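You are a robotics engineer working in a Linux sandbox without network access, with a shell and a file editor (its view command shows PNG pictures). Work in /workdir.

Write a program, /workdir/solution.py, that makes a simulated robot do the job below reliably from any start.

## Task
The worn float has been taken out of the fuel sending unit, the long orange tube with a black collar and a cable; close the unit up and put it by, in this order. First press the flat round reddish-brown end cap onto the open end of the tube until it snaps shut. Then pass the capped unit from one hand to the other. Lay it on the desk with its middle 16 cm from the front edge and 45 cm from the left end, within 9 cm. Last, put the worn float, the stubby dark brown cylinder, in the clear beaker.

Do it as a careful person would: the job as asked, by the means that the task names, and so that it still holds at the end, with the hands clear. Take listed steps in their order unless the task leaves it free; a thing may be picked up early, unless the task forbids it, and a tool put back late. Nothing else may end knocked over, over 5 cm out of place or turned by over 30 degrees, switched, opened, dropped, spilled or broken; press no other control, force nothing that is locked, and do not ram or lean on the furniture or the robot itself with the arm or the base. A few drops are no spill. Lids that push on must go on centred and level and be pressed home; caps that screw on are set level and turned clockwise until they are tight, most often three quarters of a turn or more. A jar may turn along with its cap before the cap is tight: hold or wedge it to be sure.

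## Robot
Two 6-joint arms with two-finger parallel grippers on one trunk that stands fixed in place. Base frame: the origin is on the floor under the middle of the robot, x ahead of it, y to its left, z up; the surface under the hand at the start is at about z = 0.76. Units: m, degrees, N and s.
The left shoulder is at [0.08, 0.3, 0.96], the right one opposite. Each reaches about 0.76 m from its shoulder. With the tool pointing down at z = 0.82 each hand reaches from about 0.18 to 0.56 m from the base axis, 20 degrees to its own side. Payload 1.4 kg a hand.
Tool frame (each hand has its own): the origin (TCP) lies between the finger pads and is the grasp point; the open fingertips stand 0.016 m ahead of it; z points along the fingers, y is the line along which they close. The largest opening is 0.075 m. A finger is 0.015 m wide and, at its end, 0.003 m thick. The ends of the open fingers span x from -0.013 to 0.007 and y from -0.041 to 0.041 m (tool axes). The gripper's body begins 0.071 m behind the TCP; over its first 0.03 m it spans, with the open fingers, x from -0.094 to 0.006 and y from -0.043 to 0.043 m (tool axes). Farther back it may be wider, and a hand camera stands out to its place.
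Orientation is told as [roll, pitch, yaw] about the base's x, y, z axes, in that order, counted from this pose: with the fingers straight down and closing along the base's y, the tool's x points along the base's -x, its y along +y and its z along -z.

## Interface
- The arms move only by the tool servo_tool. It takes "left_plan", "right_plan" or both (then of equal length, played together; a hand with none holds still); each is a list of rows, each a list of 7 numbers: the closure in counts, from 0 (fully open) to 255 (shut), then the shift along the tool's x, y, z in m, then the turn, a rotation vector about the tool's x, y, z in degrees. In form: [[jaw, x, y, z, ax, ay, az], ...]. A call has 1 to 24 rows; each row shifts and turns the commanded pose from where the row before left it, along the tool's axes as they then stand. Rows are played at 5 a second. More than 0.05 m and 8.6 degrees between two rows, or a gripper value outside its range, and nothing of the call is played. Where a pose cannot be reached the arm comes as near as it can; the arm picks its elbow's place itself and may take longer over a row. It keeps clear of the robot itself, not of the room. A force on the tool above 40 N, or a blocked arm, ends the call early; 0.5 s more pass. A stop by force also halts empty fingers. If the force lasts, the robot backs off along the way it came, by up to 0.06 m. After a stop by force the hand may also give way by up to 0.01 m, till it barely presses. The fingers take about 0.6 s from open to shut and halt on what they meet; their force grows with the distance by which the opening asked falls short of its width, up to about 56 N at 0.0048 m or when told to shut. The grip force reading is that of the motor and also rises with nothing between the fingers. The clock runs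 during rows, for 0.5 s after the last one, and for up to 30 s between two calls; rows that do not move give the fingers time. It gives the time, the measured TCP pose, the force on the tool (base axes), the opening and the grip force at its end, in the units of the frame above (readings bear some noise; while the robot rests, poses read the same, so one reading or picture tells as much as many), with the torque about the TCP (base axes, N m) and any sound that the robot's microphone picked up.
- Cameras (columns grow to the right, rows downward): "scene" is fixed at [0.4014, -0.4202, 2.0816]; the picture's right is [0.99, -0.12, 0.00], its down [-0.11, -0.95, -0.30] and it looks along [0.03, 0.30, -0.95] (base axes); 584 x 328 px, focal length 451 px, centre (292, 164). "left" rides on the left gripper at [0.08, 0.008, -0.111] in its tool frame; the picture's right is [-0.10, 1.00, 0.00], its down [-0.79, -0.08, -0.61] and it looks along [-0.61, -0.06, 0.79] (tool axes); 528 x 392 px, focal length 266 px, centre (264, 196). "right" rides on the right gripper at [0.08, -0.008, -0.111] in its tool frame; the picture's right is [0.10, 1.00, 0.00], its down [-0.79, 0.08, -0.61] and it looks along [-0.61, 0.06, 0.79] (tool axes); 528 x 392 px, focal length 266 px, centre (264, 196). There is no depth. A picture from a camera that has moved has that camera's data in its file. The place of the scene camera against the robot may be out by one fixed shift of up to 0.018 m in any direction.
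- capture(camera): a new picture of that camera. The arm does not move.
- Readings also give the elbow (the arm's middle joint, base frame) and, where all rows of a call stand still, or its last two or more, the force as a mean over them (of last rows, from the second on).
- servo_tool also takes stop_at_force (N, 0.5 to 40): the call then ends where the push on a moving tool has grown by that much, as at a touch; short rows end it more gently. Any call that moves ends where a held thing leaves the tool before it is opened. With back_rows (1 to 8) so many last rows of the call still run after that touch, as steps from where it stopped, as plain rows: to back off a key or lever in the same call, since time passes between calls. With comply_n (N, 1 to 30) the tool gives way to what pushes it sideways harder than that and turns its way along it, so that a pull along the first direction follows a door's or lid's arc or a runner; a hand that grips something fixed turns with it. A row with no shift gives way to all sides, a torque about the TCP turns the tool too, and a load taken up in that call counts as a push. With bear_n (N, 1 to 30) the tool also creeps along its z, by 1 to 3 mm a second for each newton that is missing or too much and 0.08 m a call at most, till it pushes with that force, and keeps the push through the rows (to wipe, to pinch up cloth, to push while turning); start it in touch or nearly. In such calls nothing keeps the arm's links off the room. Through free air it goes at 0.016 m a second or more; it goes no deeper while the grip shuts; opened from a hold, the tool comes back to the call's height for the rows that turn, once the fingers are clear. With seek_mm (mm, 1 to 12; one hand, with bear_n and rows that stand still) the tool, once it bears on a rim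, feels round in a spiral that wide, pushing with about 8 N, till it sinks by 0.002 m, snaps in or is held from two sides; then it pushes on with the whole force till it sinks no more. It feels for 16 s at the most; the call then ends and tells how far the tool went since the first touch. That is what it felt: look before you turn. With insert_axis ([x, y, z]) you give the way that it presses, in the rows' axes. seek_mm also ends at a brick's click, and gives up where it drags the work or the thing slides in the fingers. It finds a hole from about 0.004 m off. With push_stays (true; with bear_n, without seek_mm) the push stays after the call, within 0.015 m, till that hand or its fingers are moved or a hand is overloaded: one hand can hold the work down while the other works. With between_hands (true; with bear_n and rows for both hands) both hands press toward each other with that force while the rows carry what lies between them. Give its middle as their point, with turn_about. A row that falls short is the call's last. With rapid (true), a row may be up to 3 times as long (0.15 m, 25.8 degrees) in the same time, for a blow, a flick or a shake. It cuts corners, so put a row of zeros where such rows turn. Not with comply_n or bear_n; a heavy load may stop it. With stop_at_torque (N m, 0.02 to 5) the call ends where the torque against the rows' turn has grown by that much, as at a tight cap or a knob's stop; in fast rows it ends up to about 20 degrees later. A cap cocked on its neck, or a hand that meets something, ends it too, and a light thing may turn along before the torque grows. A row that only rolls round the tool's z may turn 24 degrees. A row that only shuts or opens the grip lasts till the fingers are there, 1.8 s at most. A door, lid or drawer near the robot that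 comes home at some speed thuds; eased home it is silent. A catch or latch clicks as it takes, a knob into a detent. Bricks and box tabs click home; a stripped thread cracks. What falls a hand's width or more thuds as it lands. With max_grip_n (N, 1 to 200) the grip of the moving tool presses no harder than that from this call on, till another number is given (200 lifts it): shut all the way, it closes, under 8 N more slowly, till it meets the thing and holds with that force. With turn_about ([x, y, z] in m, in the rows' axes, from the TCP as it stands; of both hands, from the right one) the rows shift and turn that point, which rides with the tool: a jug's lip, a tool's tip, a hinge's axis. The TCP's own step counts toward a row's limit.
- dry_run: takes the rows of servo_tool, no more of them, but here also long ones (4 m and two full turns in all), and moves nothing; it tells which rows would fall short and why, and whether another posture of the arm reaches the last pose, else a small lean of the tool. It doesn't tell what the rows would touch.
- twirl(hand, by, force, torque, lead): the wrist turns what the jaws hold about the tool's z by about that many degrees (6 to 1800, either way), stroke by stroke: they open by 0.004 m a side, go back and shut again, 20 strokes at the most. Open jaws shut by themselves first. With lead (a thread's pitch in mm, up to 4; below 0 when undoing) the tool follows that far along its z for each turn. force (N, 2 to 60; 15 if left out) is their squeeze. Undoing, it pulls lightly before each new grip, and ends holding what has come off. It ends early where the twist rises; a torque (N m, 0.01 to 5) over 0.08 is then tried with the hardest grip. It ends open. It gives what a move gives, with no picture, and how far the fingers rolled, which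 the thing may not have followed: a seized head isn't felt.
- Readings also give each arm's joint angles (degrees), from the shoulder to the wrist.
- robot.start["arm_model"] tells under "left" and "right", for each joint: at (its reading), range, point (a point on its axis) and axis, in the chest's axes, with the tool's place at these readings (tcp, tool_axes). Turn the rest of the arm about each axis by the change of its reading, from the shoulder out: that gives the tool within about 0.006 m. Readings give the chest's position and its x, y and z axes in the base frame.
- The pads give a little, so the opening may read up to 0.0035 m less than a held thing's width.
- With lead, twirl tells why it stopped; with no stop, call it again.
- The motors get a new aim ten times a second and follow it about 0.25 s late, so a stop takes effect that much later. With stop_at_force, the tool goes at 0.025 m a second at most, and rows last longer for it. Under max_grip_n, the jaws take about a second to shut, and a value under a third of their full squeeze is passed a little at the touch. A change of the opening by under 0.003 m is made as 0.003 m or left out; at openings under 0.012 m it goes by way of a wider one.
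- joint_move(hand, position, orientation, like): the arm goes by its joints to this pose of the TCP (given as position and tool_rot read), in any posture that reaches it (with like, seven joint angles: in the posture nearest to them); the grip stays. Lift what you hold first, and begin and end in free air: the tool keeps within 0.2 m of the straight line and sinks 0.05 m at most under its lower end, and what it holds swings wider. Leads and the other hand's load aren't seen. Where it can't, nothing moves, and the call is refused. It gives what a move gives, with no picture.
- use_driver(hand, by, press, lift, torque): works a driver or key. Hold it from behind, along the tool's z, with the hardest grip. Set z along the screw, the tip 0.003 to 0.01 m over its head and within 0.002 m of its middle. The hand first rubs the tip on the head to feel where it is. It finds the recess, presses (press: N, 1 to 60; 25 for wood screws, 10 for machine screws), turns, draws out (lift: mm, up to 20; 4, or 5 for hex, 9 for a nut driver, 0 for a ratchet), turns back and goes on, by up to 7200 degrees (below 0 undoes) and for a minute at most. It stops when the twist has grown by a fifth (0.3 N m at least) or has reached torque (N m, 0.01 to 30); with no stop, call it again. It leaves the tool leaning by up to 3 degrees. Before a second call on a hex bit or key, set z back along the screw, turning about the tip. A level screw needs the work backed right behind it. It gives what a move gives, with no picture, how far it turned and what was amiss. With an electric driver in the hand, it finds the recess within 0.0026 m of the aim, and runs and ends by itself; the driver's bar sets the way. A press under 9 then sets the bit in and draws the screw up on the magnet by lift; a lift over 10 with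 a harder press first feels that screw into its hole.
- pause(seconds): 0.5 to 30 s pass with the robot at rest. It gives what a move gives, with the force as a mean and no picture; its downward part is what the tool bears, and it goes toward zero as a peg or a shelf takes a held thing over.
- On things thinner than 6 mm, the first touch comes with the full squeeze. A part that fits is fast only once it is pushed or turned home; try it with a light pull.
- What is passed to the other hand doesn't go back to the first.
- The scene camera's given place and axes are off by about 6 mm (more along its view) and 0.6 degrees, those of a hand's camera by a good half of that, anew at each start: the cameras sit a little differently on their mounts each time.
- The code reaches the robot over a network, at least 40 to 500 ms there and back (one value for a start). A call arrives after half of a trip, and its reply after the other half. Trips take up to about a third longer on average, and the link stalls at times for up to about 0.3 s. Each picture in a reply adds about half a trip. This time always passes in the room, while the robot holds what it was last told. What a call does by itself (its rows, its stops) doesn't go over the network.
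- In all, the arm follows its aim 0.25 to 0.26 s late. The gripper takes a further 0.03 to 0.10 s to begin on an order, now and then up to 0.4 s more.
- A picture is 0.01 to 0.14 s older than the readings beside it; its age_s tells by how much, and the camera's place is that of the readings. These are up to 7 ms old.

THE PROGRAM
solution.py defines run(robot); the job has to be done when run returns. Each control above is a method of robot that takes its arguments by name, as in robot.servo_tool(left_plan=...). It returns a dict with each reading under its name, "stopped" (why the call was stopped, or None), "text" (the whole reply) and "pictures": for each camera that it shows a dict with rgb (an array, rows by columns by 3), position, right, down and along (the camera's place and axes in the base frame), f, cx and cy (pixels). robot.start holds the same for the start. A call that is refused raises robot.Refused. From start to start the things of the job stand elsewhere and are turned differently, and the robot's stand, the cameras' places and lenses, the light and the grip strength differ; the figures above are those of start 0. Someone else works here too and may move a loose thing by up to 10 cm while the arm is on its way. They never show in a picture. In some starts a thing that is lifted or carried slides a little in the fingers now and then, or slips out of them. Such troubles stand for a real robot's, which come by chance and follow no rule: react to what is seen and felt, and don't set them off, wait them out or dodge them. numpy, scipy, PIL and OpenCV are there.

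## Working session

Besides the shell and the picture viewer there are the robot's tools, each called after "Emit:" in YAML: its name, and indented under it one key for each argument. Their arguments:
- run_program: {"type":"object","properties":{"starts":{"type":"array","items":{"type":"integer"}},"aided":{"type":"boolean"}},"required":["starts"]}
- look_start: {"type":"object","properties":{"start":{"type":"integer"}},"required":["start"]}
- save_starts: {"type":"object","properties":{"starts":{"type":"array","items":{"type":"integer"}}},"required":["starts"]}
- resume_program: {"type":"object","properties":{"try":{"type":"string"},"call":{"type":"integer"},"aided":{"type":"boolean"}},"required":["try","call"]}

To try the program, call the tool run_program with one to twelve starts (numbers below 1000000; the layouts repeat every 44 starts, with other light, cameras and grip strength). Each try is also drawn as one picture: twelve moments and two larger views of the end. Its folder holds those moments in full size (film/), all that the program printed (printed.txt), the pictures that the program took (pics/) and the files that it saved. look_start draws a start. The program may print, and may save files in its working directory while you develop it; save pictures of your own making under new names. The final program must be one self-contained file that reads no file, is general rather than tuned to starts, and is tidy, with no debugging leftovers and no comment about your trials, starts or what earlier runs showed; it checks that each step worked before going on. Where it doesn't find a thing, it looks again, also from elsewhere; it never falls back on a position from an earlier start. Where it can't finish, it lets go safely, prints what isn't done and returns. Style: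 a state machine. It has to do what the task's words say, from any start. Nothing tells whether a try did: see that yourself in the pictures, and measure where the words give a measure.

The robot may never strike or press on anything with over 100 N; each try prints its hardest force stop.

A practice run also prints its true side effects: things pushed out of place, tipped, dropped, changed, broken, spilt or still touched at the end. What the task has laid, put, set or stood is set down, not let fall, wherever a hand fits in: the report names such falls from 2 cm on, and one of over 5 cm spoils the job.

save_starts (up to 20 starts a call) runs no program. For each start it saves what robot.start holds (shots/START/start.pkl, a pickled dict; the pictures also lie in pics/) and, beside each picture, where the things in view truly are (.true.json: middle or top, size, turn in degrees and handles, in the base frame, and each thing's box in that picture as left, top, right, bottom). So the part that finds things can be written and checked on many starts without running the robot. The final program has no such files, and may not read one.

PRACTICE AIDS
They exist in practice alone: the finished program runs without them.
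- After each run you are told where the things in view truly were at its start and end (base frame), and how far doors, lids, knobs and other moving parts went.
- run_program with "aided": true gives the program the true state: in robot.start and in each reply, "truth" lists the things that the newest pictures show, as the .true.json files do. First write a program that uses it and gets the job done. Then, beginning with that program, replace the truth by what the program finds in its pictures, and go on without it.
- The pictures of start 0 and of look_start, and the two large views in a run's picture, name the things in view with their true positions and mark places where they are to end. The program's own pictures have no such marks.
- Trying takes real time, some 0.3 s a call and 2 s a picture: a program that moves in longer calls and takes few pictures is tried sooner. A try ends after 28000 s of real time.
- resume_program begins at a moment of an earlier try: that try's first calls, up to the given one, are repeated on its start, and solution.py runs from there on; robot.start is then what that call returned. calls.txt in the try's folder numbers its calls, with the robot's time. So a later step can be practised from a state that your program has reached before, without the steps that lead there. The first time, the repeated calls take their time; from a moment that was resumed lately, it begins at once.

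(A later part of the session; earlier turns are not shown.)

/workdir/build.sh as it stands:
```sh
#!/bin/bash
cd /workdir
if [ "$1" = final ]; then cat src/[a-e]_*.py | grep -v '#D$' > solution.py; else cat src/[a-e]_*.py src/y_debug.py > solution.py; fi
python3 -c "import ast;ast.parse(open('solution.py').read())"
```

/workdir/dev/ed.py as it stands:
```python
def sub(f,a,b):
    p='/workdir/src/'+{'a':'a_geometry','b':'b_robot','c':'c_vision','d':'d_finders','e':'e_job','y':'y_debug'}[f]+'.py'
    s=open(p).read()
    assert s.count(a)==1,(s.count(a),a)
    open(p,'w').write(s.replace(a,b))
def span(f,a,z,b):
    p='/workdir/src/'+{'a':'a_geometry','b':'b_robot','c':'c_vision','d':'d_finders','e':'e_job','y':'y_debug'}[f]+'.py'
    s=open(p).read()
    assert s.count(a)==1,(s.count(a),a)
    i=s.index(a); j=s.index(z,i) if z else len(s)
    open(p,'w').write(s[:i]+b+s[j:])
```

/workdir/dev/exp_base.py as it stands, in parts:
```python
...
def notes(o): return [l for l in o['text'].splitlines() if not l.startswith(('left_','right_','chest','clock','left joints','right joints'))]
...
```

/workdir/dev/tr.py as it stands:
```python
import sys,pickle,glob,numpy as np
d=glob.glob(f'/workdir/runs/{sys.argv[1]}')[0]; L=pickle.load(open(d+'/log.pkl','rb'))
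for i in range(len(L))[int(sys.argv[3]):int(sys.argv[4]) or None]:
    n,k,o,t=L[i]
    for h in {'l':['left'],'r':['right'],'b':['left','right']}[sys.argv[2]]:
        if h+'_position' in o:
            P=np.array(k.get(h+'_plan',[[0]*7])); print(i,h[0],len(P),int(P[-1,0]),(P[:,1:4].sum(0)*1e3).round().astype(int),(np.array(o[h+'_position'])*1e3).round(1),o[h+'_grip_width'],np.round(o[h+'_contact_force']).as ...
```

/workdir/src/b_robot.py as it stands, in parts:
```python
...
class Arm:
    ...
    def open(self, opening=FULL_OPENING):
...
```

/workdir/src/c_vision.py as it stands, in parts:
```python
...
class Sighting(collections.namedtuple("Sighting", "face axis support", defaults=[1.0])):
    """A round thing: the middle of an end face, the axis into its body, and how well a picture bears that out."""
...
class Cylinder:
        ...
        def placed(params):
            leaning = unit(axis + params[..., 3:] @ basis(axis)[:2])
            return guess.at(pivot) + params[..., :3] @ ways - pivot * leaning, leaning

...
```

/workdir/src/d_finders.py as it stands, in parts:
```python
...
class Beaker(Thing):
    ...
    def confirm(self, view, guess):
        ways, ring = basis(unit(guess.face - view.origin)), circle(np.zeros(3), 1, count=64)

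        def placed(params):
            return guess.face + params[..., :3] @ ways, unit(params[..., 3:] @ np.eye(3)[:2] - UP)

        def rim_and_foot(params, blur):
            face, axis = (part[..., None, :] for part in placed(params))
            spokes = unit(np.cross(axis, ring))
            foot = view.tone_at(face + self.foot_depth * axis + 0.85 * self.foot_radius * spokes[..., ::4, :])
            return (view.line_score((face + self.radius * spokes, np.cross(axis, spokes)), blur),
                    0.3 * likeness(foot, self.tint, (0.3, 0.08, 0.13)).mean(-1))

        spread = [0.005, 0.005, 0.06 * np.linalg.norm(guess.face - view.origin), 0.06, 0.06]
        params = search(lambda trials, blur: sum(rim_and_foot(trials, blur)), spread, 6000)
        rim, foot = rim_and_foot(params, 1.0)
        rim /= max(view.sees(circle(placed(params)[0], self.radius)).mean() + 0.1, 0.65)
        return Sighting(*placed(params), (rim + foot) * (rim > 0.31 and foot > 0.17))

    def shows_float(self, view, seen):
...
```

```bash
cd /workdir && cat > /tmp/e.py <<'E'
exec(open('/workdir/dev/ed.py').read())
sub('d','''        return Sighting(*placed(params), (rim + foot) * (rim > 0.31 and foot > 0.17))
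''','''        return Sighting(*placed(params), (rim + foot) * (rim > 0.31 and foot > (0.08 if rim > 0.55 else 0.17)))
''')
E
python3 /tmp/e.py; head -32 runs/047_start214/notes.txt | cut -c1-200; python3 dev/tr.py 047_start214 r 14 30; python3 dev/show.py 3 130 0 400 260 1.6 047_start214:10,13,16,30,33,36
```

```text
[0] STATE survey
[1] mount [ 3.8 1.3 -2.9] 0.7564
[2] mount [ 0.3 1.2 -4.8] 0.8846
[7] scan unit <[579.3 232.2 797.7] [-0.995 -0.02 -0.1 ] 0.84>
[7] scan cap <[508.3 -22.7 769.8] [-0. -0. -1.] 1.17>
[7] scan float <[529.1 -93.1 790. ] [-0. -0. -1.] 1.10>
[7] scan beaker <[ 511.1 -191.1 854. ] [-0. -0. -1.] 1.29>
[7] goal [0.529 0.076 0.76 ]
[7] STATE place_beaker
[7] STATE take_cap
[10] close cap <[508.4 -19.9 771.8] [ 0.022 -0.021 -1. ] 0.94> [0.1 2.8 2. ]
[13] close cap <[506.5 -22.4 771.5] [ 0.02 -0.016 -1. ] 0.91> [-1.8 -2.5 -0.3]
[15] close cap <[505.5 -22.9 771.2] [ 0.026 -0.006 -1. ] 0.78> [-0.972 -0.497 -0.306]
[22] SETBACK the right hand does not hold what it should
[22] STATE recover
[23] TEXT ['stopped in row 1 (right hand): the held thing left the tool; the commanded pose is now the measured one']
[24] SETBACK a move was stopped (stopped in row 1 (right hand): the held thing left the tool; the commanded pose is now the measured one)
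[24] STATE recover
[31] STATE take_cap
[36] close cap <[478.7 -4.1 772.5] [ 0.043 0.004 -0.999] 0.91> [-0.8 5.9 2.7]
[38] close cap <[476.4 -4.4 772.5] [ 0.039 0. -0.999] 0.89> [-2.4 -0.3 0. ]
[40] close cap <[475.2 -4.2 772.3] [ 0.031 0.004 -1. ] 0.83> [-1.192 0.129 -0.228]
[48] cap in right 0.044 <[ 1.4 -0.9 8.7] [ 0.347 -0.007 0.938] 0.93> was <[ 0.5 -0.8 9. ] [ 0.346 -0.009 0.938] 0.83>
[50] scan unit <[579.3 232.2 797.7] [-0.995 -0.02 -0.101] 0.82>
[50] scan float <[529.1 -89.9 790. ] [-0. -0. -1.] 1.10>
[50] scan beaker <[ 511.1 -191.1 854. ] [-0. -0. -1.] 1.14>
[50] STATE take_unit
[53] close unit <[588.9 224.9 807.1] [-0.987 0.002 -0.16 ] 0.87> [ 9.6 -7.3 9.4]
[56] close unit <[583.2 228.1 805.8] [-0.989 0.001 -0.148] 0.90> [-5.7 3.2 -1.3]
[59] close unit <[580. 229. 805.1] [-0.989 0.001 -0.146] 0.87> [-3.2 0.9 -0.7]
[67] unit in left 0.043 <[-54.7 -0.4 7.4] [ 0.978 -0.003 -0.21 ] 0.80> was <[-56.8 1.2 7.7] [ 0.977 -0.005 -0.212] 0.87>
[67] STATE brace_unit
14 r 2 37 [ 0 -3 42] [494.1 -15.7 801.6] 0.064 [5 5 0] [ 35  60  54  56 109  61]
16 r 1 37 [ 1 -1 18] [499.  -18.4 786.2] 0.064 [-4 -2  2] [ 34  62  55  53 108  61]
17 r 1 37 [-3  1 -1] [498.9 -19.9 784.1] 0.064 [-6 -4  1] [ 34  62  54  54 108  61]
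18 r 3 37 [ 4  0 11] [501.1 -18.2 779.9] 0.064 [1 2 2] [ 34  62  54  52 108  61]
19 r 1 255 [0 0 0] [501.5 -18.  779.6] 0.044 [-6 -3  2] [ 34  63  54  52 108  61]
20 r 1 255 [0 0 0] [501.6 -17.8 779.8] 0.044 [4 4 4] [ 34  62  55  52 108  61]
21 r 3 255 [-10   0 -26] [493.7 -23.5 783.8] 0.044 [ 0  1 -1] [ 34  62  54  56 108  61]
22 r 3 255 [   0    0 -100] [466.6  -4.6 880. ] 0.0365 [ 8  5 -1] [ 38  56  44  73 109  64]
23 r 3 255 [ 5 -1  8] [467.2  -5.  884.2] 0.0 [0 0 1] [ 38  56  43  74 109  64]
24 r 1 0 [0 0 0] [467.4  -5.1 884.3] 0.0 [1 2 0] [ 38  56  43  74 109  64]
25 r 3 255 [0 0 0] [467.4  -5.2 884.2] 0.0 [1 1 0] [ 38  56  43  74 109  64]
26 r 1 228 [0 0 0] [467.5  -5.3 884.2] 0.008 [0 0 0] [ 38  56  43  74 109  64]
27 r 8 228 [  0  -1 -98] [435.7   8.8 970.1] 0.008 [-5 -6 -5] [ 41  49  35  85 109  67]
28 r 18 228 [-182 -547   19] [ 219.7 -528.2  960.2] 0.008 [-3  6 -2] [-55  11  97  72  90   0]
29 r 1 0 [0 0 0] [ 219.9 -528.4  960.2] 0.008 [-2  5 -2] [-55  11  97  72  90   0]
```

View /workdir/v/m.png

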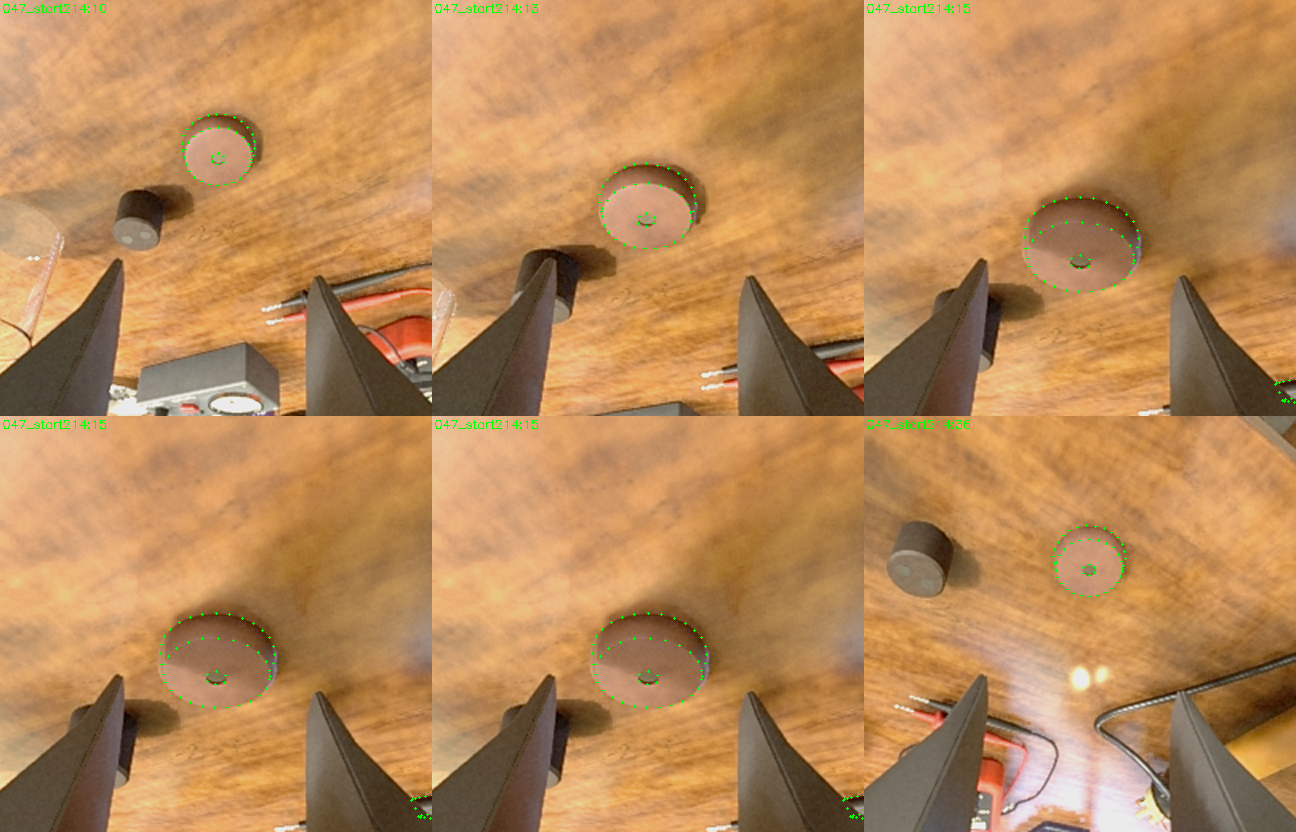

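```bash
cd /workdir && cat src/b_robot.py
```

```text
# ---------------------------------------------------------------- the robot

class Chain:
    """Kinematics of one arm's six moving joints."""

    USED = [0, 1, 3, 4, 5, 6]

    def __init__(self, start, side):
        model = start["arm_model"][side]
        chest = Pose(start["chest position"], np.array(start["chest axes"]).T)
        self.rest = np.radians(model["at"])[self.USED]
        self.low, self.high = np.radians(model["range"])[self.USED].T
        self.pivots = chest.to_room(np.array(model["point"])[self.USED])
        self.hinges = unit(np.array(model["axis"])[self.USED] @ chest.axes.T)
        self.tool = Pose(chest.to_room(model["tcp"]), turn(turn_of(chest.axes @ np.array(model["tool_axes"]).T)))

    def forward(self, joints):
        """The tool's pose and the Jacobian."""
        axes, shift, pivots, hinges = np.eye(3), np.zeros(3), [], []
        for pivot, hinge, angle in zip(self.pivots, self.hinges, joints - self.rest):
            pivots.append(axes @ pivot + shift)
            hinges.append(axes @ hinge)
            axes = axes @ turn(hinge * angle)
            shift = pivots[-1] - axes @ pivot
        pose = Pose(axes @ self.tool.position + shift, axes @ self.tool.axes)
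        return pose, np.vstack([np.cross(hinges, pose.position - pivots).T, np.transpose(hinges)])

    def solve(self, goal, joints, turn_weight=0.2, margin=0.0):
        """The joint angles that come nearest to a pose, and what they miss it by."""
        weights = np.repeat([1, turn_weight], 3)
        for _ in range(40):
            pose, jacobian = self.forward(joints)
            miss = weights * np.r_[goal.position - pose.position, turn_of(goal.axes @ pose.axes.T)]
            if np.linalg.norm(miss) < 1e-5:
                break
            jacobian = jacobian * weights[:, None]
            pull = jacobian.T @ miss
            jacobian[:, np.where(pull > 0, joints >= self.high - margin, joints <= self.low + margin)] = 0
            step = np.linalg.solve(jacobian.T @ jacobian + 1e-5 * np.eye(6), jacobian.T @ miss)
            if np.abs(step).max() < 1e-5:
                break
            joints = np.clip(joints + step * min(1, 0.4 / np.abs(step).max()), self.low + margin, self.high - margin)
        return joints, np.linalg.norm(miss)


class Arm:
    """One arm. Its joints are springs with friction, so it keeps three poses apart: `aim`, where the tool is meant
    to be; `sent`, the command, which lies beyond that by what a load or a push bends; and `pose`, where it is."""

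    STIFFNESS = np.array([80.0, 80.0, 80.0, 10.0, 10.0, 10.0])
    FRICTION = np.radians([0.15, 0.55, 0.35, 0.25, 0.3, 0.3])
    MARGIN = np.radians([5, 5, 28, 4, 30, 4])
    EASY = np.radians([0, 30, 90, 30, 90, 0])

    def __init__(self, rig, side):
        self.rig, self.side = rig, side
        self.chain = Chain(rig.reading, side)
        self.shoulder = self.chain.pivots[0] * [1, 1, 0]
        self.sign = np.sign(self.shoulder[1])
        self.aim = self.sent = self.pose
        self.jaw = 0
        self.mount_error = np.zeros(3)
        self.load, self.held = None, Sighting(np.zeros(3), UP)
        self.push, self.weight = np.zeros(3), 0.0

    @property
    def pose(self):
        angles = self.rig.reading[self.side + "_tool_rot"]
        axes = Rotation.from_euler("xyz", angles, degrees=True).as_matrix() @ FINGERS_DOWN
        return Pose(self.rig.reading[self.side + "_position"], axes)

    @property
    def opening(self):
        return self.rig.reading[self.side + "_grip_width"]

    @property
    def force(self):
        return np.array(self.rig.reading[self.side + "_contact_force"])

    def joints_at(self, pose):
        return self.chain.solve(pose, np.radians(self.rig.reading[self.side + "_joint angles"])[Chain.USED])[0]

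    def reaches(self, *poses):
        return all(self.chain.solve(pose, self.EASY, margin=self.MARGIN)[1] < 1e-3 for pose in poses)

    def outward(self, point):
        return azimuth_of(point - self.shoulder)

    def command_for(self, joints):
        pose, jacobian = self.chain.forward(joints)
        wrench = np.r_[self.push + self.weight * UP, np.cross(pose.axes @ self.held.at(BALANCE), self.weight * UP)]
        bent = joints + jacobian.T @ wrench / self.STIFFNESS
        return self.chain.forward(np.clip(bent, self.chain.low + 0.03, self.chain.high - 0.03))[0]

    def rows_to(self, goal, pace=1.0):
        """Rows along the straight way to a pose, bent where needed to stay within reach."""
        start, count, rows = self.aim, self.aim.steps_to(goal, pace), []
        for share in np.arange(1, count + 1) / count:
            joints = self.chain.solve(start.toward(goal, share), self.EASY, 0.1, 0.7 * self.MARGIN)[0]
            self.aim, stage = self.chain.forward(joints)[0], self.command_for(joints)
            for left in range(self.sent.steps_to(stage, 1.2 * pace), 0, -1):
                before, self.sent = self.sent, self.sent.toward(stage, 1 / left)
                rows.append([self.jaw, *np.concatenate(before.step_to(self.sent)).tolist()])
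        return rows

    def move(self, *goals, pace=1.0, rest=0):
        self.rig.move({self: goals}, pace, rest)

    def swing_to(self, goal):
        """Move by the joints. This also sets the robot's commanded pose anew, which a move cut short leaves unknown."""
        joints = self.chain.solve(goal, self.EASY)[0]
        command = self.command_for(joints)
        angles = Rotation.from_matrix(command.axes @ FINGERS_DOWN).as_euler("xyz", degrees=True)
        reply = self.rig.call("joint_move", hand=self.side, position=command.position.tolist(),
                              orientation=angles.tolist(), like=np.insert(np.degrees(joints), 2, 0).tolist())
        self.aim, self.sent = (self.pose, self.pose) if reply["stopped"] else (goal, command)

    def settle(self, goal, tolerance=0.002, tries=4, pace=1.0):
        """Go to a pose and make up for friction and sag, joint by joint."""
        wanted = self.joints_at(goal)
        sag = np.zeros(6)
        for attempt in range(tries):
            miss = wanted - self.joints_at(self.pose)
            if attempt:
                sag += np.clip(0.5 * miss, -0.02, 0.02)
            lead = self.FRICTION * np.clip(miss / np.radians(0.15), -1, 1)
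            self.move(self.chain.forward(wanted + sag + lead)[0], pace=pace)
            if np.linalg.norm(self.pose.position - goal.position) < tolerance:
                break

    def trim(self, position, axis, tolerance=0.0005, tries=3):
        """Bring the tool onto the line through a position, with the wrist alone: its joints move the finest."""
        wrist = [3, 4]
        for _ in range(tries):
            miss = across(position - self.pose.position, axis)
            if np.linalg.norm(miss) < tolerance:
                break
            joints, aimed = self.joints_at(self.pose), self.joints_at(self.aim)
            levers = (np.eye(3) - np.outer(axis, axis)) @ self.chain.forward(joints)[1][:3, wrist]
            step = np.linalg.lstsq(levers, miss, rcond=None)[0]
            slack = np.sign(step) * np.clip((joints - aimed)[wrist] * np.sign(step), 0, self.FRICTION[wrist])
            aimed[wrist] += np.clip(step, -0.03, 0.03) + slack
            self.move(self.chain.forward(aimed)[0])

    def open(self, opening=FULL_OPENING):
        self.jaw = int(round(255 * (1 - min(opening / FULL_OPENING, 1))))
        self.load, self.weight = None, 0.0
        for _ in range(4):
            self.rig.play({self: []}, 1)
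            if self.opening > min(opening, FULL_OPENING) - 0.003:
                return
        raise Setback(f"the {self.side} hand does not open")

    def grip(self, thing, seen, *squeezes):
        """Close the fingers on a thing, with each of these forces in turn."""
        self.jaw = 255
        for squeeze in squeezes:
            self.rig.play({self: []}, 1, max_grip_n=squeeze)
        self.load, self.held = thing, seen.in_tool(self.pose)
        self.check_load()

    def holds(self, thing):
        return self.load is thing is not None and -0.007 < self.opening - 2 * thing.radius < 0.004

    def check_load(self):
        if not self.holds(self.load):
            raise Setback(f"the {self.side} hand does not hold what it should")

    def calibrate(self):
        shift, support = measure_mount(self.rig.look(self.side), self.pose, self.opening)
        note('mount', shift * 1e3, support)  #D
        if support > 0.5:
            self.mount_error = shift

    def look(self):
        view = self.rig.look(self.side)
        view.origin -= self.pose.axes @ self.mount_error
        view.hide_hand(self.pose, self.opening)
        return view

    def masked(self, view):
        """The view with what the hand's load hides marked as unseen."""
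        if self.load:
            view.hide(self.load.shape.corners(self.held.in_room(self.pose)))
        return view


class Rig:
    """Both arms, the newest readings and what the microphone has heard."""

    def __init__(self, robot):
        self.robot = robot
        self.reading = dict(robot.start)
        self.heard = ""
        self.left, self.right = Arm(self, "left"), Arm(self, "right")

    def call(self, control, **arguments):
        try:
            reply = getattr(self.robot, control)(**arguments)
        except self.robot.Refused as refusal:
            note('REFUSED', control, refusal)  #D
            return {"stopped": f"refused: {refusal}", "text": ""}
        self.reading.update(reply)
        self.heard += "".join(line for line in reply["text"].splitlines() if line.startswith("heard"))
        return reply

    def play(self, plans, rest=0, **options):
        """Play rows for one arm or both. Tells whether all of them were played."""
        length = max(map(len, plans.values())) + rest
        plans = {arm: rows + [[arm.jaw, 0, 0, 0, 0, 0, 0]] * (length - len(rows)) for arm, rows in plans.items()}
        for first in range(0, length, 24):
            part = {arm.side + "_plan": rows[first:first + 24] for arm, rows in plans.items()}
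            reply = self.call("servo_tool", **part, **options)
            if reply["stopped"] or "out of reach" in reply["text"]:
                for arm in plans:
                    arm.push, arm.weight = np.zeros(3), arm.weight * arm.holds(UNIT)
                    arm.swing_to(arm.pose)
                if reply["stopped"]:
                    raise Setback(f"a move was stopped ({reply['stopped']})")
                return False
        return True

    def bear(self, loads, count):
        """Change, over so many rows, the push that each of these arms gives and the weight that it carries."""
        plans = {arm: [] for arm in loads}
        for (arm, (push, weight)), left in itertools.product(loads.items(), range(count, 0, -1)):
            arm.push, arm.weight = arm.push + (push - arm.push) / left, arm.weight + (weight - arm.weight) / left
            plans[arm] += arm.rows_to(arm.aim)
        self.play(plans, 1)

    def ease(self, weights):
        """Let these arms stay where they are, pushing on nothing and carrying these weights."""
        for arm in weights:
            arm.aim = arm.pose
        self.bear({arm: (0, weight) for arm, weight in weights.items()}, 6)

    def move(self, ways, pace=1.0, rest=0):
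        """Move one arm or both through their lists of poses."""
        for _ in range(3):
            if self.play({arm: [row for goal in goals for row in arm.rows_to(goal, pace)]
                          for arm, goals in ways.items()}, rest):
                return
        raise Setback("a pose was out of reach")

    def look(self, camera="scene"):
        return View(self.call("capture", camera=camera)["pictures"][camera])


class Setback(Exception):
    """A step did not work."""

    def __init__(self, reason, next_state=None):
        super().__init__(reason)
        self.reason, self.next_state = reason, next_state


class OutOfReach(Setback):
    """No pose of the arm suits a step."""
```

```bash
cd /workdir && grep -n "SETBACK\|TEXT\|STATE take_cap\|cap in" runs/044_start4/notes.txt | head -12| cut -c1-200; python3 dev/tr.py 044_start4 r 14 28; cat > /tmp/t.py <<'E'
import pickle,glob,numpy as np,re,os
for r in sorted(glob.glob('/workdir/runs/04[2-7]*')+glob.glob('/workdir/runs/037*')):
    N=open(r+'/notes.txt').read()
    m=re.findall(r'\[(\d+)\] cap in right ([\d.]+) <\[ ?([^\]]*)\] \[ ?([^\]]*)\]',N)
    if m: print(os.path.basename(r)[:3],os.path.basename(r)[9:],m[0][1],m[0][2],'|',m[-1][2],end='  ## ')
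E
python3 /tmp/t.py; python3 - <<'E'
import pickle
L=pickle.load(open('/workdir/runs/047_start214/log.pkl','rb'))
for i in range(19,25): print(i,L[i][2]['clock'],L[i][2]['right_finger_force'],L[i][2]['right_grip_width'])
E
```

```text
10:[7] STATE take_cap
14:[26] SETBACK a move was stopped (injected slip at z 0.844)
16:[33] STATE take_cap
20:[53] cap in right 0.0439 <[0.6 1.2 8.7] [0.413 0.006 0.911] 0.87> was <[ 0.7 -2.1 9.3] [0.402 0.004 0.916] 0.89>
21:[54] TEXT ['heard: thud', 'stopped in row 12 (right hand): the held thing left the tool; the commanded pose is now the measured one']
22:[55] SETBACK a move was stopped (stopped in row 12 (right hand): the held thing left the tool; the commanded pose is now the measured one)
24:[62] STATE take_cap
30:[87] cap in right 0.0437 <[0.7 0.5 9.2] [ 0.426 -0.003 0.905] 0.88> was <[ 1.5 -0.9 9.8] [ 0.416 -0.001 0.909] 0.80>
38:[104] SETBACK a move was stopped (injected slip at z 0.830)
48:[131] cap in right 0.0439 <[0.3 1.3 9.3] [0.421 0.002 0.907] 0.90> was <[0.7 0.5 9.2] [ 0.426 -0.003 0.905] 0.88>
50:[134] cap in right 0.0439 <[0.5 1.4 9.3] [0.423 0.001 0.906] 0.80> was <[0.3 1.3 9.3] [0.421 0.002 0.907] 0.90>
69:[161] SETBACK the cap did not snap shut
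15 r 1 37 [-3  5 15] [444.4 -37.2 779.3] 0.064 [-7 -7  2] [ 39  46  87  34 117  63]
16 r 1 37 [-1  0 -2] [447.9 -35.  781.1] 0.064 [4 3 1] [ 39  46  87  33 117  63]
17 r 1 37 [ 4 -4  1] [444.7 -37.6 778.9] 0.064 [1 0 1] [ 39  46  87  34 117  63]
18 r 1 37 [-4  6 -1] [447.2 -35.5 779.8] 0.064 [-4 -4  1] [ 39  46  87  33 117  63]
19 r 3 37 [ 6  0 10] [449.5 -33.5 777. ] 0.064 [-2 -2  5] [ 39  47  87  32 117  63]
20 r 1 255 [0 0 0] [450.4 -33.6 776.8] 0.0438 [-2  0  4] [ 39  47  87  32 117  63]
21 r 1 255 [0 0 0] [450.4 -33.5 776.8] 0.0437 [-1 -1  4] [ 39  47  87  32 117  63]
22 r 3 255 [-14   0 -24] [444.9 -38.9 782.9] 0.0437 [-2 -1 -3] [ 39  46  86  35 117  63]
23 r 2 255 [  0   0 -67] [415.5 -21.  843.4] 0.0437 [ 0  1 -1] [ 43  38  85  46 118  67]
24 r 1 89 [0 0 0] [415.6 -20.8 843.4] 0.0488 [ 2  1 -2] [ 43  38  85  46 118  67]
25 r 1 255 [0 0 0] [415.1 -21.1 844.4] 0.0 [ 0  0 -2] [ 43  38  85  46 118  67]
26 r 1 0 [0 0 0] [415.  -21.5 844.1] 0.0 [-1 -1  1] [ 43  38  85  46 118  67]
27 r 3 255 [0 0 0] [415.  -21.8 844.2] 0.0 [ 1  0 -1] [ 43  38  85  46 118  67]
037 23 0.0437 -0. -0.2 10.3 | -1.2 -0.1 12.2  ## 037 24 0.0442 -3.4 -0.3 10.3 | -4.2 0.2 12.2  ## 037 25 0.0438 1.9 -1.2 8.4 | 1.5 0.1 9.1  ## 037 26 0.0441 1.3 -0.4 8.  | 0.8 -0.4 8.9  ## 037 27 0.0438 2.6 0.6 8.4 | 1.9 0.2 9.4  ## 037 28 0.0433 2.9 0.1 7.7 | 2.2 -0.2 8.5  ## 037 29 0.0434 -0.7 0.3 9.9 | -1.3 0.3 10.6  ## 037 30 0.0436 1.5 -0.7 10.5 | 0.5 0.5 10.8  ## 037 31 0.044 -1.4 -0.1 10.6 | -2.5 0.5 11.9  ## 037 32 0.0435 2.8 0.3 8.  | 2.5 0.2 8.7  ## 037 33 0.0437 2.6 -0.2 7.4 | 1.6 -0.6 8.2  ## 037 34 0.0435 4.3 0.1 7.9 | 4.1 -0.2 7.9  ## 042 30 0.0436 0.8 0.5 9.5 | 1. -0.2 10.   ## 042 35 0.0435 2.2 0.2 8.5 | 1.7 0.5 9.6  ## 042 36 0.0433 1.2 -0.1 9.7 | 0.5 0.2 11.2  ## 042 37 0.044 2.4 -0.2 8.6 | 1.5 -0.4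 9.   ## 042 38 0.0439 -0.3 0.5 10.3 | -0.9 0.6 10.6  ## 042 39 0.0438 -2.5 0.5 9.1 | -2.5 0.2 9.1  ## 042 40 0.0432 -1.9 -0.6 9.8 | -2.4 -0.1 10.8  ## 042 41 0.0437 3.8 0.3 7.3 | 3. -0.3 8.5  ## 042 42 0.0437 1.5 -0.1 8.9 | 1.2 -0.3 9.8  ## 042 43 0.0437 -1.3 -0.5 10.6 | -1.6 -0.2 12.   ## 043 21 0.0439 -0.2 -0.1 11.9 | -0.2 -0.1 11.9  ## 043 36 0.0433 4.8 -0.1 10.8 | 4.6 0.1 12.3  ## 043 38 0.0439 -2.2 0.1 9.5 | -1.9 1.1 10.3  ## 044 1 0.0442 1.3 -0. 10.1 | 1. -0.1 10.9  ## 044 2 0.0438 2.2 0. 7.7 | 1.9 -0.2 8.3  ## 044 3 0.0437 3.6 0.1 8.4 | 2.3 -0.1 9.1  ## 044 4 0.0439 0.6 1.2 8.7 | 0.3 1.2 9.3  ## 045 1 0.0438 -0.5 -0.3 10.2 | -1.3 1.2 11.7  ## 045 16 0.044 1.6 0.4 9.8 | 1.7 0.1 10.   ## 045 2 0.0435 -2.4 0.1 9.8 | -3.2 0. 10.2  ## 045 9 0.0437 3.4 -0.2 8.4 | 2.5 -0.2 9.6  ## 046 2 0.0438 5.3 -0.3 7.  | 5.1 -0.2 7.4  ## 046 200 0.0437 2.4 -0.2 8.3 | 1.7 0.2 9.1  ## 046 201 0.0439 1.1 0.4 9.1 | 0.1 0.2 10.9  ## 046 202 0.044 2.1 0.4 7.7 | 1.5 0.5 9.2  ## 046 203 0.044 -1.8 0.6 10.3 | -2.6 0.4 11.1  ## 046 204 0.044 2.7 0.5 8.5 | 1.1 0.7 10.4  ## 046 205 0.0438 1.8 -0.4 9.3 | 0.8 -0. 10.8  ## 046 206 0.0438 0.1 -0.5 10.6 | -0.9 0. 11.8  ## 047 207 0.044 4.5 0.1 9.9 | 3.9 0.4 11.1  ## 047 208 0.0438 -3.1 -0.1 10.  | -3.8 0.8 11.2  ## 047 209 0.0437 2.4 0.4 7.7 | 2.4 0.4 8.1  ## 047 210 0.0434 -0.3 0.1 9.2 | -0.5 0. 9.3  ## 047 211 0.0439 3.6 0.2 8.6 | 3.3 0.1 8.9  ## 047 212 0.0433 -1.7 0.1 10.7 | -2.4 -0.3 11.7  ## 047 213 0.0438 3.4 -0.1 7.3 | 2.8 -0.1 7.9  ## 047 214 0.044 1.4 -0.9 8.7 | 0.8 0. 10.   ## 047 215 0.0433 -4.1 0.4 13.7 | -3.8 -0.1 13.1  ## 047 216 0.0436 -3. -0.4 10.2 | -4.1 -0.1 10.9  ## 047 217 0.044 -0. 0.4 8.5 | -1.2 0.4 10.3  ## 047 218 0.0441 3.3 0.4 7.9 | 3.3 -0.3 8.9  ## 19 26.3 17.2 0.044
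20 27.2 51.2 0.044
21 28.5 51.1 0.044
22 29.9 0.0 0.0365
23 31.0 38.9 0.0
24 31.9 38.9 0.0
```

```bash
cd /workdir && ./build.sh && python3 dev/lint.py; tail -8 runs/047_start212/notes.txt | cut -c1-160; python3 - <<'E'
import pickle
L=pickle.load(open('/workdir/runs/047_start212/log.pkl','rb'))
print([(i,l[1]['camera']) for i,l in enumerate(L) if l[0]=='capture'][-4:])
E
cat dev/sc.py | head -40; time python3 dev/sc.py | tail -15
```

```text
undefined set()
unknown attrs []
unused defs ['truth']
unused globals ['RIG']
[125] close beaker <[ 565.5 -274.2 856.4] [-0.039 -0.001 -0.999] 0.72> [ 3. -12.3 2.4]
[127] close beaker <[ 564.1 -274.2 852.6] [-0.038 0.003 -0.999] 0.76> [-1.4 0.1 -3.8]
[131] close beaker <[ 562.1 -272.4 850.4] [-0.061 -0.007 -0.998] 0.77> [-2. 1.7 -2.2]
[138] STATE check_unit
[140] scan unit <[556.5 72.6 796.7] [-0.995 -0.083 -0.057] 0.78>
[140] scan float <[ 558.9 -264.7 790. ] [-0. -0. -1.] 1.00>
[140] scan beaker <[ 562.5 -261.9 854. ] [-0. -0. -1.] 1.21>
[140] laid [11.4 -2.6 32. ]
[(127, 'right'), (131, 'right'), (138, 'right'), (140, 'scene')]
exec(open('/workdir/dev/lib.py').read())
def dataset():
    if os.path.exists('/workdir/v/sc.pkl'): return pickle.load(open('/workdir/v/sc.pkl','rb'))
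    LAY={}; D={}
    for s in sorted(map(int,os.listdir('/workdir/shots'))):
        o,T=shot(s); LAY.setdefault(s%44,{}).update(T)
        vis=truth({'truth':json.load(open(f'/workdir/shots/{s}/pics/000_scene.true.json'))})
        D[s]=(o['pictures']['scene'],set(vis))
    for d in sorted(glob.glob('/workdir/runs/0*_start*')):
        if int(d.split('/')[-1][:3])<24: continue
        if not os.path.exists(d+'/log.pkl'): continue
        L=pickle.load(open(d+'/log.pkl','rb')); c=[o for n,k,o,t in L if n=='capture' and k['camera']=='scene' and t=='survey']
        s=int(d.split('start')[1])
        if c: D[s]=(c[-1]['pictures']['scene'],set(LAY[s%44]))
    R=[(s,p,vis,LAY[s%44]) for s,(p,vis) in D.items()]
    pickle.dump(R,open('/workdir/v/sc.pkl','wb')); return R
def frame_of(T):
    if 'desk front' in T: d=T['desk front']; top=np.array(d.get('top') or d.get('centre')); w=d['yaw']
    else: d=T['sender end cap']; w=d['yaw']; top=np.array(d['centre'])+0.25*heading(w)
    c=top-0.8*heading(w)-0.132*heading(w+90); c[2]=0.76
    return Pose(c,np.column_stack([heading(w),heading(w+90),UP]))
NAMES={'sender end cap':CAP,'old sender float':FLOAT,'lab beaker':BEAKER}
def rank(item):
    s,p,vis,T=item; v=View(p); F=frame_of(T); out=[]
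    for n,th in NAMES.items():
        if n not in vis: continue
        G=[g for g in th.guesses(v,F.to_room([0.55,0,0]),0.5) if -0.03<F.to_tool(g.face)[1]<0.4]
        ok=[np.linalg.norm((g.face-T[n]['centre'])[:2])<0.045 for g in G]
        r=ok.index(True) if any(ok) else 9
        out.append((s,th.name,r,G[r].support if r<9 else 0,max([g.support for g,o in zip(G,ok) if not o],default=0),G[r] if r<9 else None))
    return out
if __name__=='__main__':
    import multiprocessing as mp,time
    t=time.time()
    with mp.Pool() as P: R=sum(P.map(rank,dataset()),[])
    for n in('cap','float','beaker'):
        X=[r for r in R if r[1]==n]; print(n,len(X),'bad',[(r[0],r[2]) for r in X if r[2]],'true',np.percentile([r[3] for r in X],[2,10,50]),'false',np.percentile([r[4] for r in X],[50,90,98]))
    pickle.dump([r[:5]+(tuple(r[5]) if r[5] else None,) for r in R],open('/workdir/v/rank.pkl','wb')); print(time.time()-t)
cap 119 bad [] true [1.003 1.074 1.146] false [0.713 0.788 0.832]
float 121 bad [(24, 2), (51, 1), (132, 2), (161, 1)] true [0.968 1.041 1.129] false [0.921 1.013 1.045]
beaker 121 bad [(0, 9), (44, 9), (47, 9), (103, 9), (113, 9), (122, 9), (129, 9), (132, 9), (134, 9), (135, 9), (146, 9), (147, 9)] true [0.    0.793 1.137] false [0.75  0.803 0.851]
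41.058857440948486
real	0m41.470s
user	1m12.068s
sys	0m4.982s
```

```bash
cd /workdir && python3 dev/show.py 2 130 0 400 200 1.5 047_start212:131,138
```

```text
(no output)
```

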